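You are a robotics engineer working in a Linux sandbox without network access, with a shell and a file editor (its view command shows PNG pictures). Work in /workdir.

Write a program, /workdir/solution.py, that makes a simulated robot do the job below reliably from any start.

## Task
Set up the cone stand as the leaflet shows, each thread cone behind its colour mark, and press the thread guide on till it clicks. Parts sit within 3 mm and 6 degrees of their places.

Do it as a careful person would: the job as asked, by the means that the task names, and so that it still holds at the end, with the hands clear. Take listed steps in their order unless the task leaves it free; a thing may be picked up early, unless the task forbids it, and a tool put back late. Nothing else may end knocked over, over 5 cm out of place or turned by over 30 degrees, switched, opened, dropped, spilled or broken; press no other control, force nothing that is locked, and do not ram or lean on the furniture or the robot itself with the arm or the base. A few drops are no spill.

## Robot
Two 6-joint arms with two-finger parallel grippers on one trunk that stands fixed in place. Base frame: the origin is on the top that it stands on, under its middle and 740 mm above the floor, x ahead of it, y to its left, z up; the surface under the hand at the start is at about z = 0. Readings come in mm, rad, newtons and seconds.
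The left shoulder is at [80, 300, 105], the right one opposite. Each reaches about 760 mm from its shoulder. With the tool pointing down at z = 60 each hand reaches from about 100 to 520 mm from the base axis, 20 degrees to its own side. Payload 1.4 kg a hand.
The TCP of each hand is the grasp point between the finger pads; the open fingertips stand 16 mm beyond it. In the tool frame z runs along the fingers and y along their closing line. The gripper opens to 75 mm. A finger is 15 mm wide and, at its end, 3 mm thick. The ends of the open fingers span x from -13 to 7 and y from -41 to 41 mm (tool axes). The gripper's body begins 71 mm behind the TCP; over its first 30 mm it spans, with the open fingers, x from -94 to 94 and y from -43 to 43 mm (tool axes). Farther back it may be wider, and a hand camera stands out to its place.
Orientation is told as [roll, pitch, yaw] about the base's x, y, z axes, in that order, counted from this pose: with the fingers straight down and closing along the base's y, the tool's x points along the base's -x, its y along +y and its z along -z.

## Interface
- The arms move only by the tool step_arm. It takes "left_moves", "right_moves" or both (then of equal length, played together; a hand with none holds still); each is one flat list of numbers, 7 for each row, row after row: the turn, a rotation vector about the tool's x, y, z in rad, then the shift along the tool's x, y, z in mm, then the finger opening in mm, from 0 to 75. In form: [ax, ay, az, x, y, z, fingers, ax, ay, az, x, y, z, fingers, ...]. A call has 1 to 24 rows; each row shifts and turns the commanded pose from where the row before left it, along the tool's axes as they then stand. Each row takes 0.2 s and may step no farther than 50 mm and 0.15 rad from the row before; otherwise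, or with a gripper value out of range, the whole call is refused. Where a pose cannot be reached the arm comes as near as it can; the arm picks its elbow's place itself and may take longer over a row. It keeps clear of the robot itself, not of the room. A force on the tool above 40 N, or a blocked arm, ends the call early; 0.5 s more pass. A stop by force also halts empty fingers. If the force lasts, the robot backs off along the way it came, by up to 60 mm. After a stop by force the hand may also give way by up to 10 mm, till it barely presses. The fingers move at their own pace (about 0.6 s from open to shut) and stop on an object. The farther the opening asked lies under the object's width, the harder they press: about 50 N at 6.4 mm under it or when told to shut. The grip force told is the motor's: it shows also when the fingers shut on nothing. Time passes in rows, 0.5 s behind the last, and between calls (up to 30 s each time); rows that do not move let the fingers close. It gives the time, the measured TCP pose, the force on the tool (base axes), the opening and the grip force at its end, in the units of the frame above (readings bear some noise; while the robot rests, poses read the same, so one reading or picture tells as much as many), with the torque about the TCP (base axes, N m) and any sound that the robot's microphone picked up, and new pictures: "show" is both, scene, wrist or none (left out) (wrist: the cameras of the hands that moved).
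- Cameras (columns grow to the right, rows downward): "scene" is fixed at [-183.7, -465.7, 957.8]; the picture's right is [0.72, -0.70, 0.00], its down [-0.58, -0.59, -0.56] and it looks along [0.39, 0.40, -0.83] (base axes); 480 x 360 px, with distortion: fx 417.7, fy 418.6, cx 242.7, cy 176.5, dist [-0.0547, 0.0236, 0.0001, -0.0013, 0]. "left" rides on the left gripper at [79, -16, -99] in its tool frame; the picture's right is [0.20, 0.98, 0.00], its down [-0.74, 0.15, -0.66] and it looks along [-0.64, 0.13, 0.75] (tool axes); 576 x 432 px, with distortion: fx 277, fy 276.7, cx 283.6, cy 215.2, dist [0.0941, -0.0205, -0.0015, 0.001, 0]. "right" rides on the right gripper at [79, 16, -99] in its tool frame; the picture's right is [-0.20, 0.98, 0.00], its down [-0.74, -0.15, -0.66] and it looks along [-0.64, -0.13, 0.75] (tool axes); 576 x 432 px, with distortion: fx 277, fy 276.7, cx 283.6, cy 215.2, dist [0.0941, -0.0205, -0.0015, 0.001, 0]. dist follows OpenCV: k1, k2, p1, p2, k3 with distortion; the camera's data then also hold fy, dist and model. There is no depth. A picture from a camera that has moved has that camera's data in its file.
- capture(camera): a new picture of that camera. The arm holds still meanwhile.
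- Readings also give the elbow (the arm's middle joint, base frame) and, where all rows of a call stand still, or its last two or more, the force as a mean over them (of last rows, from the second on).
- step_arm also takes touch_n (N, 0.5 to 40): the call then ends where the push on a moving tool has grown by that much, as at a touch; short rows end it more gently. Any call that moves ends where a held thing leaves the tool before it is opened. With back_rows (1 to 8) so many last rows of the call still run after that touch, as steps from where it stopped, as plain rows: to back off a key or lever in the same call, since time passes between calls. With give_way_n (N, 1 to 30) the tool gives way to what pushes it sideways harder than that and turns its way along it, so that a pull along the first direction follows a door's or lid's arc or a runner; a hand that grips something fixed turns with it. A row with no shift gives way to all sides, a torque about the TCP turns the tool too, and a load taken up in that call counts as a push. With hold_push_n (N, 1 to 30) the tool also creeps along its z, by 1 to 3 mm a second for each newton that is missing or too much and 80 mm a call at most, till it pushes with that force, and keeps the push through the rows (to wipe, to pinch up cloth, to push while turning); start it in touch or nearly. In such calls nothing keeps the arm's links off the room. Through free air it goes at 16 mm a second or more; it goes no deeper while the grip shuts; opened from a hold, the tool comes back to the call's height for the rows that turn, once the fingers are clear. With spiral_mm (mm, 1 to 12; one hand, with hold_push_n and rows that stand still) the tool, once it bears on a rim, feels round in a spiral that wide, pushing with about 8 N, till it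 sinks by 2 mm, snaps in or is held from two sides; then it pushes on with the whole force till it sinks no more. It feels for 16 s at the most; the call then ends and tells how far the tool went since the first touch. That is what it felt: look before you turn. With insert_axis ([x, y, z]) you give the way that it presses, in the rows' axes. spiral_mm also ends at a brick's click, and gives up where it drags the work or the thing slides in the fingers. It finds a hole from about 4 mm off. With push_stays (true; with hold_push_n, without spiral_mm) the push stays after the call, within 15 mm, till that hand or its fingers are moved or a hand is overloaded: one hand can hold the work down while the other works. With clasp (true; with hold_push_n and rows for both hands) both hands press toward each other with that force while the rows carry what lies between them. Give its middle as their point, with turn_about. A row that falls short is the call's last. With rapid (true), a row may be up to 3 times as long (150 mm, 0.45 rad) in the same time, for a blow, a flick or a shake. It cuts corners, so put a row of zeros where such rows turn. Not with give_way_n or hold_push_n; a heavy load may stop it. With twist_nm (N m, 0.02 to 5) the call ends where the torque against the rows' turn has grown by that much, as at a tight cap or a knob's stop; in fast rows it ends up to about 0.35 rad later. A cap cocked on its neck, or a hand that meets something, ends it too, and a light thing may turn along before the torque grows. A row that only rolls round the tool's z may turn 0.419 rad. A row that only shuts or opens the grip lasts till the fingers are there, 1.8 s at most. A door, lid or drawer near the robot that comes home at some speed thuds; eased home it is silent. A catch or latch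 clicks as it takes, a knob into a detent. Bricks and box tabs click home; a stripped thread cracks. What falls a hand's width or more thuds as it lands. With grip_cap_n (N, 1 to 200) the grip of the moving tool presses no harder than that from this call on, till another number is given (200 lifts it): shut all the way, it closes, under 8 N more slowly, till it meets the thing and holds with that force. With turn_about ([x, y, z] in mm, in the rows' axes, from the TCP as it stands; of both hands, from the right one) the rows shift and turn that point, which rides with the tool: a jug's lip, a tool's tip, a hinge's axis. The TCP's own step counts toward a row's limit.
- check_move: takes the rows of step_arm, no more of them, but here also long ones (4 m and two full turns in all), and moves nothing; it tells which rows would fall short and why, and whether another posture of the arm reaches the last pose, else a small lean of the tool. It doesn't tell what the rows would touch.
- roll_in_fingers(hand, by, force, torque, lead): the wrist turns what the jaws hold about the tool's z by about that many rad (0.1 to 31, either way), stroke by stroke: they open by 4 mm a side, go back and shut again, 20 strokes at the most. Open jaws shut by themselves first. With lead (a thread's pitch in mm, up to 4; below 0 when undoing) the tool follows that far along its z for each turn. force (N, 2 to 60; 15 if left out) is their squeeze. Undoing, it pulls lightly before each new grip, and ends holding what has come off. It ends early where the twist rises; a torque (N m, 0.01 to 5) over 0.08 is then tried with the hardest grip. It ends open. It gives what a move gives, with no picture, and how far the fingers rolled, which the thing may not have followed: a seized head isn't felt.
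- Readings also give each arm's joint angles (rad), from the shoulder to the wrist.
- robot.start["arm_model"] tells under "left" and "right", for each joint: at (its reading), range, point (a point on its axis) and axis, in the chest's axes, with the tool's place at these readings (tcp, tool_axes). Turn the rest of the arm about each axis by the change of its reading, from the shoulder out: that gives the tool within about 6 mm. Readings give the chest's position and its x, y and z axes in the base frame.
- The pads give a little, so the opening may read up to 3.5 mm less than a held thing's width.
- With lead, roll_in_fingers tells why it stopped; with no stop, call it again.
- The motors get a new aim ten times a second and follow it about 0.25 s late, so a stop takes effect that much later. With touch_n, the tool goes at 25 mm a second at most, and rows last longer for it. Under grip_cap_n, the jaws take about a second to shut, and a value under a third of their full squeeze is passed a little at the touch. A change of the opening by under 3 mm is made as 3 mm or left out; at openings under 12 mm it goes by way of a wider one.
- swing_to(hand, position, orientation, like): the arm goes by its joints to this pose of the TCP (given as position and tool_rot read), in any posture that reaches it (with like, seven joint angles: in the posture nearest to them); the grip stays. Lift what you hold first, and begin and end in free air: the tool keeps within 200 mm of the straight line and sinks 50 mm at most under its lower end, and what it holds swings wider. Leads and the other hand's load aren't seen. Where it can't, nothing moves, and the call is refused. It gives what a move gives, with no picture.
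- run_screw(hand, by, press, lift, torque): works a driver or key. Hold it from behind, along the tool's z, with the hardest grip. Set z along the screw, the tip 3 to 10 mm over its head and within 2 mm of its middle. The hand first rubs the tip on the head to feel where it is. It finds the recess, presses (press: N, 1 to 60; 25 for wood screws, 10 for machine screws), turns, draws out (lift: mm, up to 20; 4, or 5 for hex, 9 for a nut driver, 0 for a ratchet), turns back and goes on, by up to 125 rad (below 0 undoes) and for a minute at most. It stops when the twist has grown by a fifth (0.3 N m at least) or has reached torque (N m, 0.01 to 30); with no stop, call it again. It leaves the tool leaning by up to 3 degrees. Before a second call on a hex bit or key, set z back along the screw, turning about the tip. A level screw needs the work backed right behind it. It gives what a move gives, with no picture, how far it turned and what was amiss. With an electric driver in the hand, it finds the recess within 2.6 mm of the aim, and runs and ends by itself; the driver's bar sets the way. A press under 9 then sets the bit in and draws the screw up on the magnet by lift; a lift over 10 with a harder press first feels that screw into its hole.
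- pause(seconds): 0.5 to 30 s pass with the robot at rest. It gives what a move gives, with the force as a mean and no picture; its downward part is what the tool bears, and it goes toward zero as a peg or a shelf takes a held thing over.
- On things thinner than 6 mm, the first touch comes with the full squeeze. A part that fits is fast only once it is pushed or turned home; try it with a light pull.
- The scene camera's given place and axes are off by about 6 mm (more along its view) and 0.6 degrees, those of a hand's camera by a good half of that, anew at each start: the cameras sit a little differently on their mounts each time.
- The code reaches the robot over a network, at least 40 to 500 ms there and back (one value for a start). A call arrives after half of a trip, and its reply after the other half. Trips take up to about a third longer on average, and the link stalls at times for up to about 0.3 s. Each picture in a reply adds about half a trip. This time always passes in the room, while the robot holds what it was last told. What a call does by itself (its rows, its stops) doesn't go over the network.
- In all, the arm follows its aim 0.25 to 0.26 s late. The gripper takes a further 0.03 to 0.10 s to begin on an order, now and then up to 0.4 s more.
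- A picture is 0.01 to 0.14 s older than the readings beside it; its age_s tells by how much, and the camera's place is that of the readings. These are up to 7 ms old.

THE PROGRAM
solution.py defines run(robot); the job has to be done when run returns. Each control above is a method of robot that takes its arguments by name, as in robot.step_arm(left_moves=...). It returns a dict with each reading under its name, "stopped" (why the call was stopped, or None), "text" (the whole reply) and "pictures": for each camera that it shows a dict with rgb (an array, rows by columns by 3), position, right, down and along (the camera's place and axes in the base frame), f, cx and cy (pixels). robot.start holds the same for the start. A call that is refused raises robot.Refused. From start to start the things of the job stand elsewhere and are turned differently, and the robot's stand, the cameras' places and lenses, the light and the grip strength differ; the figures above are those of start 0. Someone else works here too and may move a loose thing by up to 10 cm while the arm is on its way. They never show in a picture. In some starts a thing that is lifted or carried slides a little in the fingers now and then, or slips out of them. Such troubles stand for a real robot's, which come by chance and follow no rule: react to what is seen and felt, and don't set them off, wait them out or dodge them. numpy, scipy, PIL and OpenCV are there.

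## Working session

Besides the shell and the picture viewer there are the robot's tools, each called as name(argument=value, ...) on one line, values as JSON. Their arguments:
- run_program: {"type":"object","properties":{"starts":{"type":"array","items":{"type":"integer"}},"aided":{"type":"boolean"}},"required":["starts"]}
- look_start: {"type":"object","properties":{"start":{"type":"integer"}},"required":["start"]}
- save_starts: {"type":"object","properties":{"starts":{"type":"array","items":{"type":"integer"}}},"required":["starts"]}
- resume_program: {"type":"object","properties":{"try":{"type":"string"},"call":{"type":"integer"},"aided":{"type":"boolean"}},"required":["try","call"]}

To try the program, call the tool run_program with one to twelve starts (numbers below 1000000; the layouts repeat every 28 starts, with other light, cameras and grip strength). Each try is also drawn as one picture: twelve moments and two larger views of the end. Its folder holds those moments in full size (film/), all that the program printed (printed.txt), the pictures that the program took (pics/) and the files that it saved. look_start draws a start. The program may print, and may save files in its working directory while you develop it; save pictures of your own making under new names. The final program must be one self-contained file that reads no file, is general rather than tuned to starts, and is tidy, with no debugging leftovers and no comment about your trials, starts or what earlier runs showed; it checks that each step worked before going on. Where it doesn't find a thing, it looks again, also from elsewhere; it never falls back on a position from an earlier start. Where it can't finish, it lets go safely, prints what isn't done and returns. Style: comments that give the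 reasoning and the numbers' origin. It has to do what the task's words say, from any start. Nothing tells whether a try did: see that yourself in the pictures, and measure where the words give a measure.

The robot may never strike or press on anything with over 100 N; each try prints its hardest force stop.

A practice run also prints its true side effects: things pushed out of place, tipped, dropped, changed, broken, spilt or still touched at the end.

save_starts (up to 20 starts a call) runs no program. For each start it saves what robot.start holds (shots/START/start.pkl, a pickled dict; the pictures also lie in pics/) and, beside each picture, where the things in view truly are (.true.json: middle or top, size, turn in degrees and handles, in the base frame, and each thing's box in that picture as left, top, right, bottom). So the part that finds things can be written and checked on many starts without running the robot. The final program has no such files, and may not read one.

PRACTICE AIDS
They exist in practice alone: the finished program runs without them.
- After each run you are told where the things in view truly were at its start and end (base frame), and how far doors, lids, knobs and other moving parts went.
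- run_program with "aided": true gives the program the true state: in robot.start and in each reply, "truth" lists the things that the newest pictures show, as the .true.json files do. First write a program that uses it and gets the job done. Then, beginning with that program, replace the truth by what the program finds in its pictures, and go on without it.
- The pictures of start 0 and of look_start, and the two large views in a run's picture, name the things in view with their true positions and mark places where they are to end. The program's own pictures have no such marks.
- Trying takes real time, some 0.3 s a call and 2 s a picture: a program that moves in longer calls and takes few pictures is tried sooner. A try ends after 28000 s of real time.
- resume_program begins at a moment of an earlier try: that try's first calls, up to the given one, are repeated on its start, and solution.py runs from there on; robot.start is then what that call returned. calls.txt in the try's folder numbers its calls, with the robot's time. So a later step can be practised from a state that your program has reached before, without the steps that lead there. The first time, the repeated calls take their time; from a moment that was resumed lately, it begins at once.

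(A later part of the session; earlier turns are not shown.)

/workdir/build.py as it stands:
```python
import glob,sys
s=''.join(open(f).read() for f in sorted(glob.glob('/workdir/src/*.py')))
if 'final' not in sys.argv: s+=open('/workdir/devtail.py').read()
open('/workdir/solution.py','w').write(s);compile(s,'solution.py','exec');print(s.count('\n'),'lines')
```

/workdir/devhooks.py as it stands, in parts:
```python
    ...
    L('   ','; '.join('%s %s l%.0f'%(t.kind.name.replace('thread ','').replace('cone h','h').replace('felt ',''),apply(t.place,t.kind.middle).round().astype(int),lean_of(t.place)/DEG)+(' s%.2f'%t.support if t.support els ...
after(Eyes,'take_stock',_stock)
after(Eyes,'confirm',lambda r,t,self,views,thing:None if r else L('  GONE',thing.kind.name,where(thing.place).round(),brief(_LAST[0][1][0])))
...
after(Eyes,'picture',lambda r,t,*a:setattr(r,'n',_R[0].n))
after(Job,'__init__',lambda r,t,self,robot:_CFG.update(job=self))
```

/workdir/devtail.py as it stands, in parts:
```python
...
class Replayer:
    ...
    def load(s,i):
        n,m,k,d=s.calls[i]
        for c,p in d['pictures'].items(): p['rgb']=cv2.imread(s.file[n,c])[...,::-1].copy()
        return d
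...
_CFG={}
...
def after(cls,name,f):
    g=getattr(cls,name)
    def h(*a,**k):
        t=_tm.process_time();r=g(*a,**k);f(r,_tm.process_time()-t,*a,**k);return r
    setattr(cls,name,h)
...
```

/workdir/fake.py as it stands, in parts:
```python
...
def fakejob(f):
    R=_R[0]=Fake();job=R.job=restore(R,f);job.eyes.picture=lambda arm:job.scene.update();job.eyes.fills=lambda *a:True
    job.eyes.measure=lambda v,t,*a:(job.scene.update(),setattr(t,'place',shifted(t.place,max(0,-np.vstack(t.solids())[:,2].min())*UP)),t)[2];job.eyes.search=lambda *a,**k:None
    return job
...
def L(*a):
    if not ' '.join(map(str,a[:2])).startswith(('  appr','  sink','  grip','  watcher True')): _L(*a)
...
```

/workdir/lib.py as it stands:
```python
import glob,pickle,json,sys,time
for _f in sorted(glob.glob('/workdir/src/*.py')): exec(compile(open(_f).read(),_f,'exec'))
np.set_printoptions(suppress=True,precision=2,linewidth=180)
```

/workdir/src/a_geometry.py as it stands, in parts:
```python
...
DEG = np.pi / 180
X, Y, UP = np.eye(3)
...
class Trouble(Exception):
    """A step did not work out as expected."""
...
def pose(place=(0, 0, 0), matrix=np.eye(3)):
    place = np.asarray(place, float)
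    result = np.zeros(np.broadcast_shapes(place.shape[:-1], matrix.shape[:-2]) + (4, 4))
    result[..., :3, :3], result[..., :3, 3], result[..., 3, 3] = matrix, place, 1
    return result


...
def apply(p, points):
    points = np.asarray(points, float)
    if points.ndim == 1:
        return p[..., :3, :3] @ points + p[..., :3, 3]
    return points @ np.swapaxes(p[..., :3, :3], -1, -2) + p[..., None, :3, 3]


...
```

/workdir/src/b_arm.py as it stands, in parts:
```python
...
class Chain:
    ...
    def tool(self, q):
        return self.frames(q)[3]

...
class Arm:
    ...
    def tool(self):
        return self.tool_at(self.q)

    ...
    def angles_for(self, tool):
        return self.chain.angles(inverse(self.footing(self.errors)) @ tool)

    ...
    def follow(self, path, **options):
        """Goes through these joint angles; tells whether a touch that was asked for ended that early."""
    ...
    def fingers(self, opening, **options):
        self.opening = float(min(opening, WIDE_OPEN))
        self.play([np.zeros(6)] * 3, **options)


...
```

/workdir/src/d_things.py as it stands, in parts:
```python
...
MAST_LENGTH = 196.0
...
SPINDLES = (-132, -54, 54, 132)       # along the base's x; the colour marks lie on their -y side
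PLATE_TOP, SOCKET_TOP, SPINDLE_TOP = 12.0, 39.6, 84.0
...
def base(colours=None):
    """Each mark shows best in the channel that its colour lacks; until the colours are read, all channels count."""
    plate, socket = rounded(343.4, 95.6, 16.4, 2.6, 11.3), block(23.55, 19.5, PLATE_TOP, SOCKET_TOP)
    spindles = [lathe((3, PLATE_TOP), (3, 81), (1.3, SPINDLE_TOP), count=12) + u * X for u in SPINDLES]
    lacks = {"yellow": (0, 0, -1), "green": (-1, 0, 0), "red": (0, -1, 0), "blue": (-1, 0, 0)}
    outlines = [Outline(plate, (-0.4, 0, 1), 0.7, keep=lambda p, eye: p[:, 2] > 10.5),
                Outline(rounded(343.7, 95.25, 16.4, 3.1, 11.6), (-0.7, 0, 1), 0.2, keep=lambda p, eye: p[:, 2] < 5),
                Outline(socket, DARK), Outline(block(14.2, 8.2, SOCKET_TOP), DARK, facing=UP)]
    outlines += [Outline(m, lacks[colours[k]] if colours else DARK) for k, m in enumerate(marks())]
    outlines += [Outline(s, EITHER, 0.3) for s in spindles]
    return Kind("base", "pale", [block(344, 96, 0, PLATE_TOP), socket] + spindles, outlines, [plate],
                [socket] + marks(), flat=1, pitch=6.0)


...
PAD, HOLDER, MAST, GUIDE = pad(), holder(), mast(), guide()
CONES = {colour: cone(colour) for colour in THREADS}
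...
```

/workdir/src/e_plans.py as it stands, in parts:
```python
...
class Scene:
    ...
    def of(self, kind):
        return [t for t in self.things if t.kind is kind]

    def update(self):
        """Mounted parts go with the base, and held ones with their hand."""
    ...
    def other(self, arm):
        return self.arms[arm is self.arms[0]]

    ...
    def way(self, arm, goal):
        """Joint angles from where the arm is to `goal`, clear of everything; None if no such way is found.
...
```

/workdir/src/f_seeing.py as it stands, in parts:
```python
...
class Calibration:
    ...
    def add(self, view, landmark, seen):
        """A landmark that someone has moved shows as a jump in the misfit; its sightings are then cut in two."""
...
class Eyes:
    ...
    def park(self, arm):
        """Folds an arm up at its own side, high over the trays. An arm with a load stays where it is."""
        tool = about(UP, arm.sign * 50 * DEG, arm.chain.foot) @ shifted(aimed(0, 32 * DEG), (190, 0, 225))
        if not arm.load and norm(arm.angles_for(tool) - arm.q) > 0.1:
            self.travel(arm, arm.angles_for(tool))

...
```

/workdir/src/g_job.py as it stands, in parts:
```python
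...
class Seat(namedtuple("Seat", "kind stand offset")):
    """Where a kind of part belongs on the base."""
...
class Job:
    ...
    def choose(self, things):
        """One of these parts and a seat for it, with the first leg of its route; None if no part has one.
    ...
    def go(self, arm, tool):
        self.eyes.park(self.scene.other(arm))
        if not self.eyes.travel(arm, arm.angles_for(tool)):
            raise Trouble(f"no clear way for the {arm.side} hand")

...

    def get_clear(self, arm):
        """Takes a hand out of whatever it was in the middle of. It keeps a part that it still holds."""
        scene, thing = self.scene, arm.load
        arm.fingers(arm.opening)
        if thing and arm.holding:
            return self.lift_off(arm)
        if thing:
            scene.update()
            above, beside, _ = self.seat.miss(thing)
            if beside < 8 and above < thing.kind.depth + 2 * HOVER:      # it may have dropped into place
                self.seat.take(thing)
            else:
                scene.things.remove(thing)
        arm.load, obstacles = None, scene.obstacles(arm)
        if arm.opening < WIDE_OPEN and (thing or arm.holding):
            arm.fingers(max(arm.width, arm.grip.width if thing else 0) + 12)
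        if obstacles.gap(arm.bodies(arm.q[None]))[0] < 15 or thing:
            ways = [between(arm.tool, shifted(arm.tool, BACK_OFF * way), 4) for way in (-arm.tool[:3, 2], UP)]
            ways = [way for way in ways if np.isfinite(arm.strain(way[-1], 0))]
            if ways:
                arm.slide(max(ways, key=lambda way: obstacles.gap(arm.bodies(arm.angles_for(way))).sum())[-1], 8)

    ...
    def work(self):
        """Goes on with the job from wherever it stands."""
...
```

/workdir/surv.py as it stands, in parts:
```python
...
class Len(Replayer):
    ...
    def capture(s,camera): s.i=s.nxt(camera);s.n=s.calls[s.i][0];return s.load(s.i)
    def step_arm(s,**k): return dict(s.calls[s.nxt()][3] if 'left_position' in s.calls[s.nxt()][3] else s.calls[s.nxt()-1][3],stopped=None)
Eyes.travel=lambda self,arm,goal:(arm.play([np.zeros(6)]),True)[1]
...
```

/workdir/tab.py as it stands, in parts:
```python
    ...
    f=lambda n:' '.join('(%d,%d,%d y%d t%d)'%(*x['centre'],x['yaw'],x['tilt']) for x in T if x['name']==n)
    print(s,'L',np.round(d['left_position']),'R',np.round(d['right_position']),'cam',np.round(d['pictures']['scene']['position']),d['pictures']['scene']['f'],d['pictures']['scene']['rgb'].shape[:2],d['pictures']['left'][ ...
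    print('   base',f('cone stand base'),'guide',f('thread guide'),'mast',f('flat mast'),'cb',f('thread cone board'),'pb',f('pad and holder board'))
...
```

```bash
cd /workdir && cat >> devhooks.py <<'EOF'
# ---- recovery drills (practice only): a shortened job in which parts are let go on the way
def drill(job):
    cfg=_CFG['drill'];rs=np.random.default_rng(int(abs(_CFG['start']['left_position'][2])*1000+abs(_CFG['start']['right_position'][0])*10))
    k=0
    while True:
        try: _os.makedirs('/tmp/drill_%s/%d'%(cfg['id'],k));break
        except FileExistsError: k+=1
    plan=cfg['plans'][k%len(cfg['plans'])];L('DRILL',k,plan);keep=[SPINDLES[i] for i in plan.get('spindles',[int(rs.integers(4))])]+[0];todo=list(plan.get('drop',[]));skip=set()
    def open_seats():
        on_pad,on_mast=PLATE_TOP+8,PLATE_TOP+MAST_LENGTH-GUIDE.depth
        steps=[[(PAD,u,PLATE_TOP) for u in SPINDLES],[(HOLDER,u,on_pad) for u in SPINDLES],[(CONES[c],u,on_pad) for c,u in zip(job.colours,SPINDLES)],[(MAST,0,PLATE_TOP)],[(GUIDE,0,on_mast)]]
        job.scene.update()
        for step in steps:
            e=[Seat(kind,job.scene.stand,pose((u,0,z))) for kind,u,z in step if u in keep and kind not in skip and not any(t.seat is not None and abs(t.seat[0,3]-u)<1 for t in job.scene.of(kind))]
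            if e: return e
        return []
    job.open_seats=open_seats;go=job.go;choose=job.choose;tries={}
    def go2(arm,tool):
        name=arm.load and arm.load.kind.name.split()[-1]
        if name in todo:
            todo.remove(name);job.eyes.park(job.scene.other(arm));path=job.scene.way(arm,arm.angles_for(tool))
            if path is not None:
                arm.follow(path[:max(2,int(len(path)*rs.uniform(.2,.9)))]);job.scene.update();L('DROP',name,'at',apply(arm.load.place,arm.load.kind.middle).round())
                o=arm.opening;arm.fingers(arm.width+(22 if name=='pad' else 16));arm.fingers(arm.opening);arm.fingers(o);raise Trouble('drill')
        go(arm,tool)
    def choose2(things):
        r=choose(things)
        if things and r is None:
            kind=open_seats()[0].kind;tries[kind]=tries.get(kind,0)+1
            if tries[kind]>1 and kind not in (MAST,GUIDE): L('GIVEN UP',kind.name);skip.add(kind);return choose(things)
            if tries[kind]>1: L('GIVEN UP',kind.name);raise Enough
        return r
    job.go=go2;job.choose=choose2;exec(plan.get('code',''),dict(globals(),job=job))
after(Job,'__init__',lambda r,t,self,robot:drill(self) if _CFG.get('drill') else None)
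def _truth(r,t,self,views,*a):
    if _CFG.get('drill'): L('    truth:','; '.join('%s %s l%s'%(x['name'].replace('thread ','').replace('cone h','h').replace('felt ',''),np.round(x.get('centre',[0])).astype(int),x.get('tilt')) for x in _ALL.values() if 'shirt' not in x['name'] and 'board' not in x['name']));_ALL.clear()
_ALL={}
after(Eyes,'take_stock',_truth)
after(Eyes,'picture',lambda r,t,*a:_ALL.update({(x['name'],*(np.round(np.array(x.get('centre',[0]))/8) if 'pad' in x['name'] or 'holder' in x['name'] else ())):x for x in _TRUTH}))
after(Job,'get_clear',lambda *a:_ALL.clear())
EOF
cat > drill1.py <<'EOF'
import json,time
far="GUIDE.grips=[g for g in GUIDE.grips if g.cost==2.5]"
blind="""pw=job.post_watcher
job.post_watcher=lambda arm,seat,*a:False if seat.kind.name.split()[-1] in %r else pw(arm,seat,*a)
for k in CONES.values(): k.grips=[g for g in k.grips if abs(np.arctan2(-g.tool[2,0],-g.tool[2,2])/DEG-48)<1 or g.cost]
HOLDER.grips=[g for g in HOLDER.grips if np.arctan2(-g.tool[2,0],-g.tool[2,2])/DEG>39]
"""
plans=[dict(drop=['holder','cone','mast','guide'])]*5+[dict(drop=['pad','holder','guide'])]*2+[dict(drop=['holder','cone','guide'],spindles=[0,2])]*2+[dict(drop=['mast'],code=far),dict(code=far+'\n'+blind%(('cone',),),spindles=[1,2]),dict(code=blind%(('cone','holder','guide'),),spindles=[1,2])]
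json.dump(dict(draw=1,most=14,secs=3300,drill=dict(id=int(time.time()),plans=plans)),open('devcfg.json','w'))
EOF
python3 drill1.py; python3 build.py; export OMP_NUM_THREADS=1; cat > t.py <<'EOF'
import sys;sys.argv=['x']
exec(open('fake.py').read())
_CFG.update(json.load(open('devcfg.json')));_CFG['drill']['id']='t%d'%time.time()
for k in range(12):
    job=fakejob('runs/025_start135/snap/67.pkl')
    if k in (0,10,11):
      for j in range(6):
        try: job.work();break
        except Trouble as t: L('!!',t)
        except Enough: break
    _CFG['troubles']=0
EOF
python3 t.py | cut -c1-150 | grep -v '^  see' | head -70
```

```text
2072 lines
DRILL 0 {'drop': ['holder', 'cone', 'mast', 'guide']}
== #2 1s felt pad [229.  44.  12.] -> [54.  0. 12.] right cost 1.2 tilt 24  0.1s
== #27 47s cone holder [329. 114.   7.] -> [54.  0. 20.] right cost 0.1 tilt 19  0.1s
DROP holder at [340. -88. 241.]
!! drill
== #57 103s red thread cone [ 356. -566.    9.] -> [54.  0. 20.] right cost 0.0 tilt 18  0.1s
DROP cone at [ 340. -410.  229.]
!! drill
== #86 153s mast [380.  42.   7.] -> [ 0.  0. 12.] right cost 0.7 tilt 40  0.1s
DROP mast at [ 259. -174.  175.]
!! drill
== #117 207s thread guide [ 380. -235.   10.] -> [  0.   0. 190.] right cost 1.4 tilt 36  0.1s
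DROP guide at [ 248. -198.  250.]
!! drill
DRILL 1 {'drop': ['holder', 'cone', 'mast', 'guide']}
DRILL 2 {'drop': ['holder', 'cone', 'mast', 'guide']}
DRILL 3 {'drop': ['holder', 'cone', 'mast', 'guide']}
DRILL 4 {'drop': ['holder', 'cone', 'mast', 'guide']}
DRILL 5 {'drop': ['pad', 'holder', 'guide']}
DRILL 6 {'drop': ['pad', 'holder', 'guide']}
DRILL 7 {'drop': ['holder', 'cone', 'guide'], 'spindles': [0, 2]}
DRILL 8 {'drop': ['holder', 'cone', 'guide'], 'spindles': [0, 2]}
DRILL 9 {'drop': ['mast'], 'code': 'GUIDE.grips=[g for g in GUIDE.grips if g.cost==2.5]'}
DRILL 10 {'code': "GUIDE.grips=[g for g in GUIDE.grips if g.cost==2.5]\npw=job.post_watcher\njob.post_watcher=lambda arm,seat,*a:False if seat.kind.na
== #2 1s felt pad [229.  44.  12.] -> [54.  0. 12.] right cost 1.2 tilt 24  0.1s
== #27 47s felt pad [230. 122.  13.] -> [-54.   0.  12.] left cost 0.9 tilt 24  0.1s
== #50 85s cone holder [329. 114.   7.] -> [54.  0. 20.] left cost 1.8 tilt 41  0.0s
== #72 124s cone holder [386.  88.   7.] -> [-54.   0.  20.] left cost 2.9 tilt 40  0.1s
== #94 158s green thread cone [ 269. -605.    9.] -> [-54.   0.  20.] right cost 0.8 tilt 20  0.1s
== #117 197s red thread cone [ 356. -566.    9.] -> [54.  0. 20.] right cost 0.8 tilt 20  0.1s
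== #137 226s mast [380.  42.   7.] -> [ 0.  0. 12.] right cost 0.7 tilt 40  0.1s
  NO ROUTE ['yellow thread cone', 'blue thread cone', 'felt pad']
!! no thread guide is to be seen that can be brought to its place
  NO ROUTE ['yellow thread cone', 'blue thread cone', 'felt pad']
GIVEN UP thread guide
DRILL 11 {'code': "pw=job.post_watcher\njob.post_watcher=lambda arm,seat,*a:False if seat.kind.name.split()[-1] in ('cone', 'holder', 'guide') else pw
== #2 1s felt pad [229.  44.  12.] -> [54.  0. 12.] right cost 1.2 tilt 24  0.1s
== #27 47s felt pad [230. 122.  13.] -> [-54.   0.  12.] left cost 0.9 tilt 24  0.1s
== #50 85s cone holder [329. 114.   7.] -> [54.  0. 20.] left cost 1.8 tilt 41  0.0s
== #73 126s cone holder [386.  88.   7.] -> [-54.   0.  20.] left cost 2.9 tilt 40  0.1s
== #95 157s green thread cone [ 269. -605.    9.] -> [-54.   0.  20.] right cost 0.8 tilt 20  0.1s
== #117 194s red thread cone [ 356. -566.    9.] -> [54.  0. 20.] right cost 0.8 tilt 20  0.1s
== #137 223s mast [380.  42.   7.] -> [ 0.  0. 12.] right cost 0.7 tilt 40  0.1s
  NO ROUTE ['yellow thread cone', 'blue thread cone', 'felt pad']
!! no thread guide is to be seen that can be brought to its place
  NO ROUTE ['yellow thread cone', 'blue thread cone', 'felt pad']
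GIVEN UP thread guide
```

```bash
cd /workdir && sed -i "s/\[dict(drop=\['mast'\],code=far),dict(code=far+'\\\\n'+blind%(('cone',),),spindles=\[1,2\]),/[dict(drop=['mast']),dict(code=far+'\\\\n'+(blind%(('cone',),)).rsplit('HOLDER',1)[0],spindles=[0,1,2,3]),/" drill1.py && python3 drill1.py && cat devcfg.json | cut -c1-1500 && python3 build.py
```

```text
{"draw": 1, "most": 14, "secs": 3300, "drill": {"id": 1798391011, "plans": [{"drop": ["holder", "cone", "mast", "guide"]}, {"drop": ["holder", "cone", "mast", "guide"]}, {"drop": ["holder", "cone", "mast", "guide"]}, {"drop": ["holder", "cone", "mast", "guide"]}, {"drop": ["holder", "cone", "mast", "guide"]}, {"drop": ["pad", "holder", "guide"]}, {"drop": ["pad", "holder", "guide"]}, {"drop": ["holder", "cone", "guide"], "spindles": [0, 2]}, {"drop": ["holder", "cone", "guide"], "spindles": [0, 2]}, {"drop": ["mast"]}, {"code": "GUIDE.grips=[g for g in GUIDE.grips if g.cost==2.5]\npw=job.post_watcher\njob.post_watcher=lambda arm,seat,*a:False if seat.kind.name.split()[-1] in ('cone',) else pw(arm,seat,*a)\nfor k in CONES.values(): k.grips=[g for g in k.grips if abs(np.arctan2(-g.tool[2,0],-g.tool[2,2])/DEG-48)<1 or g.cost]\nHOLDER.grips=[g for g in ", "spindles": [0, 1, 2, 3]}, {"code": "pw=job.post_watcher\njob.post_watcher=lambda arm,seat,*a:False if seat.kind.name.split()[-1] in ('cone', 'holder', 'guide') else pw(arm,seat,*a)\nfor k in CONES.values(): k.grips=[g for g in k.grips if abs(np.arctan2(-g.tool[2,0],-g.tool[2,2])/DEG-48)<1 or g.cost]\nHOLDER.grips=[g for g in HOLDER.grips if np.arctan2(-g.tool[2,0],-g.tool[2,2])/DEG>39]\n", "spindles": [1, 2]}]}}
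2072 lines
```

run_program(starts=[140,141,142,143,144,145,146,147,149,150,151,153], aided=true)

```text
start 140: the program ran to its end; ended at 1371 s after 521 calls; force stops 0; side effects: none; picture: runs/026_start140/film.png
truly, at the start (base frame, mm): cone stand base middle [183.0, -70.0, 42.0], turned -91.0 degrees; flat mast middle [319.0, 193.0, 106.0], turned -91.0 degrees; felt pad middle [168.0, 347.0, 19.0], turned -91.0 degrees; cone holder middle [243.0, 270.0, 29.0], turned -91.0 degrees; yellow thread cone middle [282.0, -340.0, 61.0], turned -70.0 degrees; felt pad middle [167.0, 271.0, 19.0], turned -91.0 degrees; cone holder middle [273.0, 202.0, 29.0], turned -118.0 degrees; green thread cone middle [225.0, -463.0, 61.0], turned -70.0 degrees; felt pad middle [167.0, 195.0, 19.0], turned -91.0 degrees; cone holder middle [369.0, 348.0, 26.0], turned -47.0 degrees; red thread cone middle [315.0, -430.0, 61.0], turned -70.0 degrees; felt pad middle [244.0, 346.0, 19.0], turned -91.0 degrees; cone holder middle [367.0, 283.0, 26.0], turned -97.0 degrees; blue thread cone middle [192.0, -373.0, 61.0], turned -70.0 degrees; thread guide middle [285.0, -15.0, 22.0], turned 83.0 degrees; pad and holder board middle [243.0, 270.0, 17.0], turned -91.0 degrees
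truly, at the end (base frame, mm): cone stand base middle [183.0, -70.0, 42.0], turned -91.0 degrees; flat mast middle [183.0, -70.0, 110.0], turned -91.0 degrees; felt pad middle [186.0, 62.0, 16.0], turned 163.0 degrees; cone holder middle [252.0, -33.0, 16.0], turned 142.0 degrees; yellow thread cone middle [311.0, -85.0, 23.0], turned 145.0 degrees; felt pad middle [182.0, -124.0, 16.0], turned -137.0 degrees; green thread cone middle [225.0, -463.0, 61.0], turned -70.0 degrees; felt pad middle [166.0, 195.0, 19.0], turned -91.0 degrees; cone holder middle [369.0, 348.0, 26.0], turned -47.0 degrees; red thread cone middle [182.0, -124.0, 73.0], turned 16.0 degrees; felt pad middle [244.0, 346.0, 19.0], turned -91.0 degrees; cone holder middle [185.0, 62.0, 41.0], turned -159.0 degrees; blue thread cone middle [192.0, -373.0, 61.0], turned -70.0 degrees; thread guide middle [381.0, -56.0, 10.0], turned 87.0 degrees; guide rest middle [311.0, 7.0, 14.0], turned -113.0 degrees; thread cone board middle [254.0, -402.0, 12.0], turned -70.0 degrees

start 141: the simulator could not run this start; take another

start 142: the program ran to its end; ended at 2190 s after 864 calls; force stops 0; side effects: none; picture: runs/026_start142/film.png
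truly, at the start (base frame, mm): cone stand base middle [295.0, -176.0, 42.0], turned -87.0 degrees; flat mast middle [421.0, 87.0, 106.0], turned -93.0 degrees; felt pad middle [277.0, 246.0, 19.0], turned -93.0 degrees; cone holder middle [349.0, 166.0, 29.0], turned -93.0 degrees; yellow thread cone middle [392.0, -438.0, 61.0], turned -98.0 degrees; felt pad middle [273.0, 170.0, 19.0], turned -93.0 degrees; cone holder middle [381.0, 109.0, 29.0], turned -66.0 degrees; green thread cone middle [284.0, -520.0, 61.0], turned -98.0 degrees; felt pad middle [269.0, 94.0, 19.0], turned -93.0 degrees; cone holder middle [476.0, 282.0, 26.0], turned 105.0 degrees; red thread cone middle [379.0, -533.0, 61.0], turned -98.0 degrees; felt pad middle [353.0, 242.0, 19.0], turned -93.0 degrees; cone holder middle [452.0, 154.0, 29.0], turned 147.0 degrees; blue thread cone middle [297.0, -425.0, 61.0], turned -98.0 degrees; thread guide middle [429.0, -129.0, 22.0], turned -88.0 degrees; pad and holder board middle [349.0, 166.0, 17.0], turned -93.0 degrees
truly, at the end (base frame, mm): cone stand base middle [293.0, -179.0, 42.0], turned -86.0 degrees; flat mast middle [293.0, -179.0, 110.0], turned 94.0 degrees; yellow thread cone middle [392.0, -438.0, 61.0], turned -98.0 degrees; felt pad middle [272.0, 172.0, 19.0], turned -93.0 degrees; green thread cone middle [289.0, -125.0, 73.0], turned -29.0 degrees; cone holder middle [477.0, 283.0, 26.0], turned 104.0 degrees; red thread cone middle [379.0, -533.0, 61.0], turned -98.0 degrees; felt pad middle [353.0, 244.0, 19.0], turned -93.0 degrees; cone holder middle [452.0, 155.0, 29.0], turned 146.0 degrees; blue thread cone middle [297.0, -425.0, 61.0], turned -98.0 degrees; thread guide middle [293.0, -180.0, 203.0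], turned 94.0 degrees; guide rest middle [431.0, -121.0, 14.0], turned -87.0 degrees; cone stand leaflet middle [600.0, -123.0, 133.0], turned -91.0 degrees; pad and holder board middle [348.0, 168.0, 17.0], turned -93.0 degrees; thread cone board middle [338.0, -479.0, 12.0], turned -98.0 degrees

start 143: the program ran to its end; ended at 1121 s after 395 calls; force stops 0; side effects: none; picture: runs/026_start143/film.png
truly, at the start (base frame, mm): cone stand base middle [285.0, -120.0, 42.0], turned -85.0 degrees; flat mast middle [412.0, 147.0, 106.0], turned -90.0 degrees; felt pad middle [261.0, 300.0, 19.0], turned -90.0 degrees; cone holder middle [334.0, 201.0, 29.0], turned 92.0 degrees; yellow thread cone middle [431.0, -419.0, 61.0], turned -102.0 degrees; felt pad middle [261.0, 224.0, 19.0], turned -90.0 degrees; cone holder middle [336.0, 148.0, 29.0], turned -90.0 degrees; green thread cone middle [316.0, -492.0, 61.0], turned -102.0 degrees; felt pad middle [260.0, 148.0, 19.0], turned -90.0 degrees; cone holder middle [441.0, 328.0, 29.0], turned 139.0 degrees; red thread cone middle [410.0, -512.0, 61.0], turned -102.0 degrees; felt pad middle [337.0, 300.0, 19.0], turned -90.0 degrees; cone holder middle [436.0, 187.0, 29.0], turned 169.0 degrees; blue thread cone middle [337.0, -398.0, 61.0], turned -102.0 degrees; thread guide middle [410.0, -69.0, 22.0], turned -88.0 degrees; thread cone board middle [373.0, -455.0, 12.0], turned -102.0 degrees
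truly, at the end (base frame, mm): cone stand base middle [285.0, -120.0, 42.0], turned -85.0 degrees; flat mast middle [374.0, -66.0, 28.0], turned 175.0 degrees; felt pad middle [274.0, 11.0, 16.0], turned -130.0 degrees; cone holder middle [268.0, 81.0, 16.0], turned -8.0 degrees; yellow thread cone middle [275.0, 11.0, 73.0], turned 123.0 degrees; felt pad middle [261.0, 215.0, 19.0], turned -94.0 degrees; green thread cone middle [316.0, -492.0, 61.0], turned -102.0 degrees; felt pad middle [256.0, 139.0, 19.0], turned -94.0 degrees; cone holder middle [446.0, 309.0, 29.0], turned 136.0 degrees; red thread cone middle [410.0, -512.0, 61.0], turned -102.0 degrees; felt pad middle [342.0, 286.0, 19.0], turned -93.0 degrees; cone holder middle [433.0, 168.0, 29.0], turned 166.0 degrees; blue thread cone middle [337.0, -398.0, 61.0], turned -102.0 degrees; thread guide middle [407.0, -69.0, 22.0], turned -47.0 degrees; guide rest middle [415.0, -90.0, 14.0], turned -70.0 degrees; folded teal t-shirt middle [306.0, 676.0, 30.0], turned -89.0 degrees

start 144: the program ran to its end; ended at 678 s after 267 calls; force stops 0; side effects: none; picture: runs/026_start144/film.png
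truly, at the start (base frame, mm): cone stand base middle [279.0, -157.0, 42.0], turned -89.0 degrees; flat mast middle [420.0, 94.0, 106.0], turned -90.0 degrees; felt pad middle [269.0, 246.0, 19.0], turned -90.0 degrees; cone holder middle [345.0, 170.0, 29.0], turned -90.0 degrees; yellow thread cone middle [372.0, -419.0, 61.0], turned -69.0 degrees; felt pad middle [269.0, 170.0, 19.0], turned -90.0 degrees; cone holder middle [375.0, 80.0, 29.0], turned 28.0 degrees; green thread cone middle [316.0, -543.0, 61.0], turned -69.0 degrees; felt pad middle [268.0, 94.0, 19.0], turned -90.0 degrees; cone holder middle [438.0, 257.0, 29.0], turned -6.0 degrees; red thread cone middle [406.0, -509.0, 61.0], turned -69.0 degrees; felt pad middle [345.0, 246.0, 19.0], turned -90.0 degrees; cone holder middle [438.0, 156.0, 29.0], turned 16.0 degrees; blue thread cone middle [279.0, -453.0, 61.0], turned -67.0 degrees; thread guide middle [398.0, -95.0, 21.0], turned -109.0 degrees; thread cone board middle [344.0, -481.0, 12.0], turned -69.0 degrees
truly, at the end (base frame, mm): cone stand base middle [279.0, -157.0, 42.0], turned -89.0 degrees; flat mast middle [426.0, -267.0, 4.0], turned 43.0 degrees; felt pad middle [278.0, -25.0, 16.0], turned -90.0 degrees; yellow thread cone middle [279.0, -25.0, 73.0], turned -10.0 degrees; felt pad middle [268.0, 170.0, 19.0], turned -90.0 degrees; cone holder middle [375.0, 80.0, 29.0], turned 28.0 degrees; green thread cone middle [316.0, -543.0, 61.0], turned -69.0 degrees; felt pad middle [268.0, 94.0, 19.0], turned -90.0 degrees; cone holder middle [438.0, 257.0, 29.0], turned -6.0 degrees; red thread cone middle [406.0, -509.0, 61.0], turned -69.0 degrees; felt pad middle [345.0, 246.0, 19.0], turned -90.0 degrees; cone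 holder middle [438.0, 156.0, 29.0], turned 16.0 degrees; blue thread cone middle [280.0, -449.0, 61.0], turned -69.0 degrees; thread guide middle [398.0, -95.0, 21.0], turned -108.0 degrees; guide rest middle [413.0, -148.0, 14.0], turned -91.0 degrees; folded teal t-shirt middle [306.0, 626.0, 30.0], turned -89.0 degrees

start 145: the program ran to its end; ended at 0 s after 0 calls; force stops 0; side effects: none; picture: runs/026_start145/film.png
truly, at the start (base frame, mm): cone stand base middle [287.0, -84.0, 42.0], turned -94.0 degrees; flat mast middle [425.0, 149.0, 106.0], turned -90.0 degrees; felt pad middle [273.0, 301.0, 19.0], turned -90.0 degrees; cone holder middle [349.0, 225.0, 29.0], turned -90.0 degrees; yellow thread cone middle [409.0, -386.0, 61.0], turned -114.0 degrees; felt pad middle [273.0, 225.0, 19.0], turned -90.0 degrees; cone holder middle [349.0, 149.0, 29.0], turned -90.0 degrees; green thread cone middle [283.0, -435.0, 61.0], turned -114.0 degrees; felt pad middle [273.0, 149.0, 19.0], turned -90.0 degrees; cone holder middle [458.0, 352.0, 25.0], turned -96.0 degrees; red thread cone middle [370.0, -474.0, 61.0], turned -114.0 degrees; felt pad middle [349.0, 301.0, 19.0], turned -90.0 degrees; cone holder middle [403.0, 195.0, 29.0], turned 87.0 degrees; blue thread cone middle [321.0, -347.0, 61.0], turned -114.0 degrees; thread guide middle [403.0, -81.0, 22.0], turned -82.0 degrees; pad and holder board middle [349.0, 225.0, 17.0], turned -90.0 degrees
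truly, at the end (base frame, mm): cone stand base middle [287.0, -84.0, 42.0], turned -94.0 degrees; flat mast middle [425.0, 149.0, 106.0], turned -90.0 degrees; felt pad middle [273.0, 301.0, 19.0], turned -90.0 degrees; cone holder middle [349.0, 225.0, 29.0], turned -90.0 degrees; yellow thread cone middle [409.0, -386.0, 61.0], turned -114.0 degrees; felt pad middle [273.0, 225.0, 19.0], turned -90.0 degrees; cone holder middle [349.0, 149.0, 29.0], turned -90.0 degrees; green thread cone middle [283.0, -435.0, 61.0], turned -114.0 degrees; felt pad middle [273.0, 149.0, 19.0], turned -90.0 degrees; cone holder middle [458.0, 352.0, 25.0], turned -96.0 degrees; red thread cone middle [370.0, -474.0, 61.0], turned -114.0 degrees; felt pad middle [349.0, 301.0, 19.0], turned -90.0 degrees; cone holder middle [403.0, 195.0, 29.0], turned 87.0 degrees; blue thread cone middle [321.0, -347.0, 61.0], turned -114.0 degrees; thread guide middle [403.0, -81.0, 22.0], turned -82.0 degrees; pad and holder board middle [349.0, 225.0, 17.0], turned -90.0 degrees
string>", line 5
    HOLDER.grips=[g for g in 
                 ^
SyntaxError: '[' was never closed

start 146: the program ran to its end; ended at 2396 s after 848 calls; force stops 0; side effects: none; picture: runs/026_start146/film.png
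truly, at the start (base frame, mm): cone stand base middle [242.0, -161.0, 42.0], turned -90.0 degrees; flat mast middle [368.0, 139.0, 106.0], turned -81.0 degrees; felt pad middle [193.0, 263.0, 19.0], turned -81.0 degrees; cone holder middle [280.0, 201.0, 29.0], turned -81.0 degrees; yellow thread cone middle [371.0, -481.0, 61.0], turned 173.0 degrees; felt pad middle [205.0, 188.0, 19.0], turned -81.0 degrees; cone holder middle [293.0, 126.0, 29.0], turned -81.0 degrees; green thread cone middle [236.0, -528.0, 61.0], turned -100.0 degrees; felt pad middle [218.0, 114.0, 19.0], turned -81.0 degrees; cone holder middle [421.0, 294.0, 21.0], turned -101.0 degrees; red thread cone middle [330.0, -545.0, 61.0], turned -100.0 degrees; felt pad middle [268.0, 276.0, 19.0], turned -81.0 degrees; cone holder middle [355.0, 214.0, 29.0], turned -81.0 degrees; blue thread cone middle [253.0, -433.0, 61.0], turned -100.0 degrees; thread guide middle [339.0, -189.0, 10.0], turned 92.0 degrees; guide rest middle [388.0, -191.0, 14.0], turned -97.0 degrees
truly, at the end (base frame, mm): cone stand base middle [242.0, -161.0, 42.0], turned -90.0 degrees; flat mast middle [253.0, 58.0, 4.0], turned -70.0 degrees; felt pad middle [242.0, -215.0, 16.0], turned 144.0 degrees; cone holder middle [142.0, 310.0, 16.0], turned -105.0 degrees; yellow thread cone middle [375.0, -476.0, 61.0], turned 172.0 degrees; felt pad middle [206.0, 188.0, 19.0], turned -80.0 degrees; cone holder middle [242.0, -215.0, 41.0], turned -93.0 degrees; green thread cone middle [236.0, -528.0, 61.0], turned -100.0 degrees; felt pad middle [218.0, 114.0, 19.0], turned -80.0 degrees; red thread cone middle [297.0, -449.0, 32.0], turned 170.0 degrees; felt pad middle [268.0, 276.0, 19.0], turned -80.0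 degrees; cone holder middle [356.0, 214.0, 29.0], turned -80.0 degrees; blue thread cone middle [250.0, -433.0, 61.0], turned -100.0 degrees; thread guide middle [339.0, -189.0, 10.0], turned 92.0 degrees; pad and holder board middle [281.0, 201.0, 17.0], turned -80.0 degrees; thread cone board middle [291.0, -489.0, 12.0], turned -100.0 degrees

start 147: the program ran to its end; ended at 1655 s after 564 calls; force stops 0; side effects: none; picture: runs/026_start147/film.png
truly, at the start (base frame, mm): cone stand base middle [287.0, -188.0, 42.0], turned -96.0 degrees; flat mast middle [406.0, 50.0, 106.0], turned -91.0 degrees; felt pad middle [257.0, 204.0, 19.0], turned -91.0 degrees; cone holder middle [332.0, 127.0, 29.0], turned -91.0 degrees; yellow thread cone middle [391.0, -518.0, 61.0], turned -103.0 degrees; felt pad middle [256.0, 128.0, 19.0], turned -91.0 degrees; cone holder middle [330.0, 51.0, 29.0], turned -91.0 degrees; green thread cone middle [277.0, -591.0, 61.0], turned -103.0 degrees; felt pad middle [254.0, 52.0, 19.0], turned -91.0 degrees; cone holder middle [462.0, 223.0, 25.0], turned -64.0 degrees; red thread cone middle [370.0, -612.0, 61.0], turned -103.0 degrees; felt pad middle [333.0, 203.0, 19.0], turned -91.0 degrees; cone holder middle [385.0, 98.0, 29.0], turned -164.0 degrees; blue thread cone middle [298.0, -497.0, 61.0], turned -103.0 degrees; thread guide middle [434.0, -195.0, 20.0], turned -113.0 degrees; guide rest middle [420.0, -250.0, 14.0], turned -99.0 degrees
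truly, at the end (base frame, mm): cone stand base middle [287.0, -188.0, 42.0], turned -96.0 degrees; flat mast middle [279.0, -99.0, 16.0], turned -66.0 degrees; felt pad middle [257.0, 205.0, 19.0], turned -91.0 degrees; cone holder middle [293.0, -134.0, 41.0], turned -128.0 degrees; yellow thread cone middle [391.0, -518.0, 61.0], turned -103.0 degrees; felt pad middle [255.0, 129.0, 19.0], turned -91.0 degrees; cone holder middle [143.0, 181.0, 16.0], turned -23.0 degrees; green thread cone middle [293.0, -134.0, 73.0], turned 23.0 degrees; felt pad middle [293.0, -134.0, 16.0], turned -111.0 degrees; cone holder middle [462.0, 223.0, 25.0], turned -64.0 degrees; red thread cone middle [370.0, -612.0, 61.0], turned -103.0 degrees; felt pad middle [333.0, 203.0, 19.0], turned -91.0 degrees; cone holder middle [385.0, 98.0, 29.0], turned -164.0 degrees; blue thread cone middle [298.0, -497.0, 61.0], turned -103.0 degrees; thread guide middle [434.0, -195.0, 20.0], turned -113.0 degrees; guide rest middle [420.0, -250.0, 14.0], turned -99.0 degrees

start 149: the program ran to its end; ended at 1059 s after 400 calls; force stops 0; side effects: none; picture: runs/026_start149/film.png
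truly, at the start (base frame, mm): cone stand base middle [286.0, -127.0, 42.0], turned -91.0 degrees; flat mast middle [425.0, 99.0, 106.0], turned -90.0 degrees; felt pad middle [273.0, 251.0, 19.0], turned -90.0 degrees; cone holder middle [349.0, 175.0, 29.0], turned -90.0 degrees; yellow thread cone middle [413.0, -418.0, 61.0], turned -109.0 degrees; felt pad middle [273.0, 175.0, 19.0], turned -90.0 degrees; cone holder middle [375.0, 70.0, 29.0], turned -77.0 degrees; green thread cone middle [291.0, -476.0, 61.0], turned -109.0 degrees; felt pad middle [273.0, 99.0, 19.0], turned -90.0 degrees; cone holder middle [438.0, 316.0, 16.0], turned -175.0 degrees; red thread cone middle [381.0, -508.0, 61.0], turned -109.0 degrees; felt pad middle [349.0, 251.0, 19.0], turned -90.0 degrees; cone holder middle [425.0, 175.0, 29.0], turned -90.0 degrees; blue thread cone middle [323.0, -386.0, 61.0], turned -109.0 degrees; thread guide middle [434.0, -110.0, 22.0], turned -93.0 degrees; thread cone board middle [352.0, -447.0, 12.0], turned -109.0 degrees
truly, at the end (base frame, mm): cone stand base middle [286.0, -127.0, 42.0], turned -91.0 degrees; flat mast middle [286.0, -127.0, 110.0], turned -91.0 degrees; felt pad middle [273.0, 251.0, 19.0], turned -90.0 degrees; cone holder middle [447.0, 36.0, 16.0], turned -135.0 degrees; yellow thread cone middle [413.0, -418.0, 61.0], turned -109.0 degrees; felt pad middle [273.0, 175.0, 19.0], turned -90.0 degrees; green thread cone middle [288.0, -72.0, 73.0], turned 0.0 degrees; cone holder middle [438.0, 316.0, 16.0], turned -175.0 degrees; red thread cone middle [381.0, -508.0, 61.0], turned -109.0 degrees; felt pad middle [349.0, 251.0, 19.0], turned -90.0 degrees; cone holder middle [425.0, 175.0, 29.0], turned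 -90.0 degrees; blue thread cone middle [323.0, -386.0, 61.0], turned -109.0 degrees; thread guide middle [286.0, -127.0, 204.0], turned 89.0 degrees; thread cone board middle [352.0, -447.0, 12.0], turned -109.0 degrees; folded teal t-shirt middle [306.0, 626.0, 30.0], turned -89.0 degrees; folded teal t-shirt middle [312.0, 631.0, 10.0], turned -91.0 degrees
Done.

start 150: the program ran to its end; ended at 984 s after 346 calls; force stops 0; side effects: none; picture: runs/026_start150/film.png
truly, at the start (base frame, mm): cone stand base middle [307.0, -148.0, 42.0], turned 85.0 degrees; flat mast middle [421.0, 111.0, 106.0], turned -84.0 degrees; felt pad middle [254.0, 247.0, 19.0], turned -84.0 degrees; cone holder middle [337.0, 179.0, 29.0], turned -84.0 degrees; yellow thread cone middle [403.0, -455.0, 61.0], turned -81.0 degrees; felt pad middle [262.0, 171.0, 19.0], turned -84.0 degrees; cone holder middle [345.0, 103.0, 29.0], turned -84.0 degrees; cone holder middle [458.0, 272.0, 25.0], turned -15.0 degrees; red thread cone middle [418.0, -550.0, 61.0], turned -81.0 degrees; felt pad middle [329.0, 255.0, 19.0], turned -84.0 degrees; cone holder middle [465.0, 179.0, 25.0], turned 59.0 degrees; blue thread cone middle [308.0, -470.0, 61.0], turned -81.0 degrees; thread guide middle [434.0, -176.0, 22.0], turned 90.0 degrees; pad and holder board middle [337.0, 179.0, 17.0], turned -84.0 degrees; guide rest middle [414.0, -150.0, 14.0], turned -90.0 degrees; thread cone board middle [363.0, -510.0, 12.0], turned -81.0 degrees
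truly, at the end (base frame, mm): cone stand base middle [307.0, -148.0, 42.0], turned 85.0 degrees; flat mast middle [562.0, 105.0, 4.0], turned -84.0 degrees; felt pad middle [312.0, -94.0, 16.0], turned -96.0 degrees; cone holder middle [421.0, -29.0, 16.0], turned -13.0 degrees; yellow thread cone middle [403.0, -455.0, 61.0], turned -81.0 degrees; felt pad middle [261.0, 171.0, 19.0], turned -84.0 degrees; green thread cone middle [323.0, -565.0, 61.0], turned -81.0 degrees; felt pad middle [270.0, 96.0, 19.0], turned -84.0 degrees; cone holder middle [458.0, 272.0, 25.0], turned -15.0 degrees; red thread cone middle [312.0, -93.0, 73.0], turned -154.0 degrees; felt pad middle [329.0, 255.0, 19.0], turned -84.0 degrees; cone holder middle [465.0, 179.0, 25.0], turned 59.0 degrees; blue thread cone middle [308.0, -470.0, 61.0], turned -81.0 degrees; thread guide middle [462.0, -174.0, 10.0], turned 97.0 degrees; guide rest middle [414.0, -150.0, 14.0], turned -90.0 degrees; folded teal t-shirt middle [306.0, 626.0, 30.0], turned -89.0 degrees

start 151: the program ran to its end; ended at 1335 s after 507 calls; force stops 0; side effects: none; picture: runs/026_start151/film.png
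truly, at the start (base frame, mm): cone stand base middle [243.0, -169.0, 42.0], turned -87.0 degrees; flat mast middle [365.0, 105.0, 106.0], turned -86.0 degrees; felt pad middle [204.0, 247.0, 19.0], turned -86.0 degrees; cone holder middle [285.0, 176.0, 29.0], turned -86.0 degrees; yellow thread cone middle [359.0, -440.0, 61.0], turned -96.0 degrees; felt pad middle [209.0, 171.0, 19.0], turned -86.0 degrees; cone holder middle [312.0, 52.0, 26.0], turned -89.0 degrees; green thread cone middle [253.0, -525.0, 61.0], turned -96.0 degrees; felt pad middle [214.0, 95.0, 19.0], turned -86.0 degrees; cone holder middle [413.0, 158.0, 25.0], turned 40.0 degrees; felt pad middle [280.0, 252.0, 19.0], turned -86.0 degrees; cone holder middle [347.0, 157.0, 29.0], turned -68.0 degrees; thread guide middle [326.0, -141.0, 10.0], turned 91.0 degrees; guide rest middle [379.0, -165.0, 14.0], turned -91.0 degrees; pad and holder board middle [285.0, 176.0, 17.0], turned -86.0 degrees; cone stand leaflet middle [576.0, -184.0, 133.0], turned -87.0 degrees
truly, at the end (base frame, mm): cone stand base middle [243.0, -169.0, 42.0], turned -87.0 degrees; flat mast middle [243.0, -169.0, 110.0], turned -87.0 degrees; felt pad middle [246.0, -223.0, 16.0], turned -103.0 degrees; cone holder middle [272.0, 43.0, 19.0], turned -17.0 degrees; yellow thread cone middle [237.0, -36.0, 73.0], turned -104.0 degrees; felt pad middle [237.0, -37.0, 16.0], turned -102.0 degrees; green thread cone middle [253.0, -525.0, 61.0], turned -96.0 degrees; felt pad middle [213.0, 96.0, 19.0], turned -86.0 degrees; cone holder middle [413.0, 158.0, 25.0], turned 40.0 degrees; red thread cone middle [248.0, -223.0, 73.0], turned -20.0 degrees; felt pad middle [279.0, 252.0, 19.0], turned -86.0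 degrees; blue thread cone middle [264.0, -429.0, 61.0], turned -96.0 degrees; thread guide middle [243.0, -169.0, 204.0], turned -87.0 degrees; thread cone board middle [306.0, -482.0, 12.0], turned -96.0 degrees; folded teal t-shirt middle [256.0, 626.0, 30.0], turned -89.0 degrees; folded teal t-shirt middle [262.0, 631.0, 10.0], turned -91.0 degrees
Done.

start 153: the program ran to its end; ended at 1249 s after 471 calls; force stops 0; side effects: none; picture: runs/026_start153/film.png
truly, at the start (base frame, mm): cone stand base middle [230.0, -203.0, 42.0], turned -94.0 degrees; flat mast middle [374.0, 60.0, 106.0], turned -88.0 degrees; felt pad middle [216.0, 206.0, 19.0], turned -88.0 degrees; cone holder middle [422.0, 69.0, 26.0], turned 11.0 degrees; yellow thread cone middle [327.0, -473.0, 61.0], turned -100.0 degrees; felt pad middle [219.0, 130.0, 19.0], turned -88.0 degrees; cone holder middle [326.0, 40.0, 29.0], turned -171.0 degrees; green thread cone middle [217.0, -552.0, 61.0], turned -100.0 degrees; felt pad middle [222.0, 55.0, 19.0], turned -88.0 degrees; cone holder middle [368.0, 212.0, 29.0], turned -88.0 degrees; red thread cone middle [311.0, -568.0, 61.0], turned -100.0 degrees; felt pad middle [292.0, 209.0, 19.0], turned -88.0 degrees; cone holder middle [419.0, 136.0, 26.0], turned 168.0 degrees; blue thread cone middle [233.0, -457.0, 61.0], turned -100.0 degrees; thread guide middle [380.0, -169.0, 22.0], turned -87.0 degrees; cone stand leaflet middle [552.0, -217.0, 133.0], turned -88.0 degrees
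truly, at the end (base frame, mm): cone stand base middle [230.0, -203.0, 42.0], turned -94.0 degrees; flat mast middle [229.0, -203.0, 110.0], turned -94.0 degrees; felt pad middle [299.0, 82.0, 21.0], turned -87.0 degrees; cone holder middle [421.0, 69.0, 26.0], turned 11.0 degrees; yellow thread cone middle [327.0, -473.0, 61.0], turned -100.0 degrees; felt pad middle [226.0, -257.0, 16.0], turned -141.0 degrees; cone holder middle [376.0, -319.0, 16.0], turned -8.0 degrees; green thread cone middle [217.0, -552.0, 61.0], turned -100.0 degrees; felt pad middle [221.0, 55.0, 19.0], turned -88.0 degrees; red thread cone middle [226.0, -258.0, 73.0], turned -51.0 degrees; felt pad middle [291.0, 210.0, 19.0], turned -88.0 degrees; cone holder middle [419.0, 136.0, 26.0], turned 169.0 degrees; blue thread cone middle [233.0, -457.0, 61.0], turned -100.0 degrees; thread guide middle [229.0, -203.0, 204.0], turned -94.0 degrees; thread cone board middle [272.0, -513.0, 12.0], turned -100.0 degrees; folded teal t-shirt middle [256.0, 576.0, 30.0], turned -89.0 degrees
Done.
```

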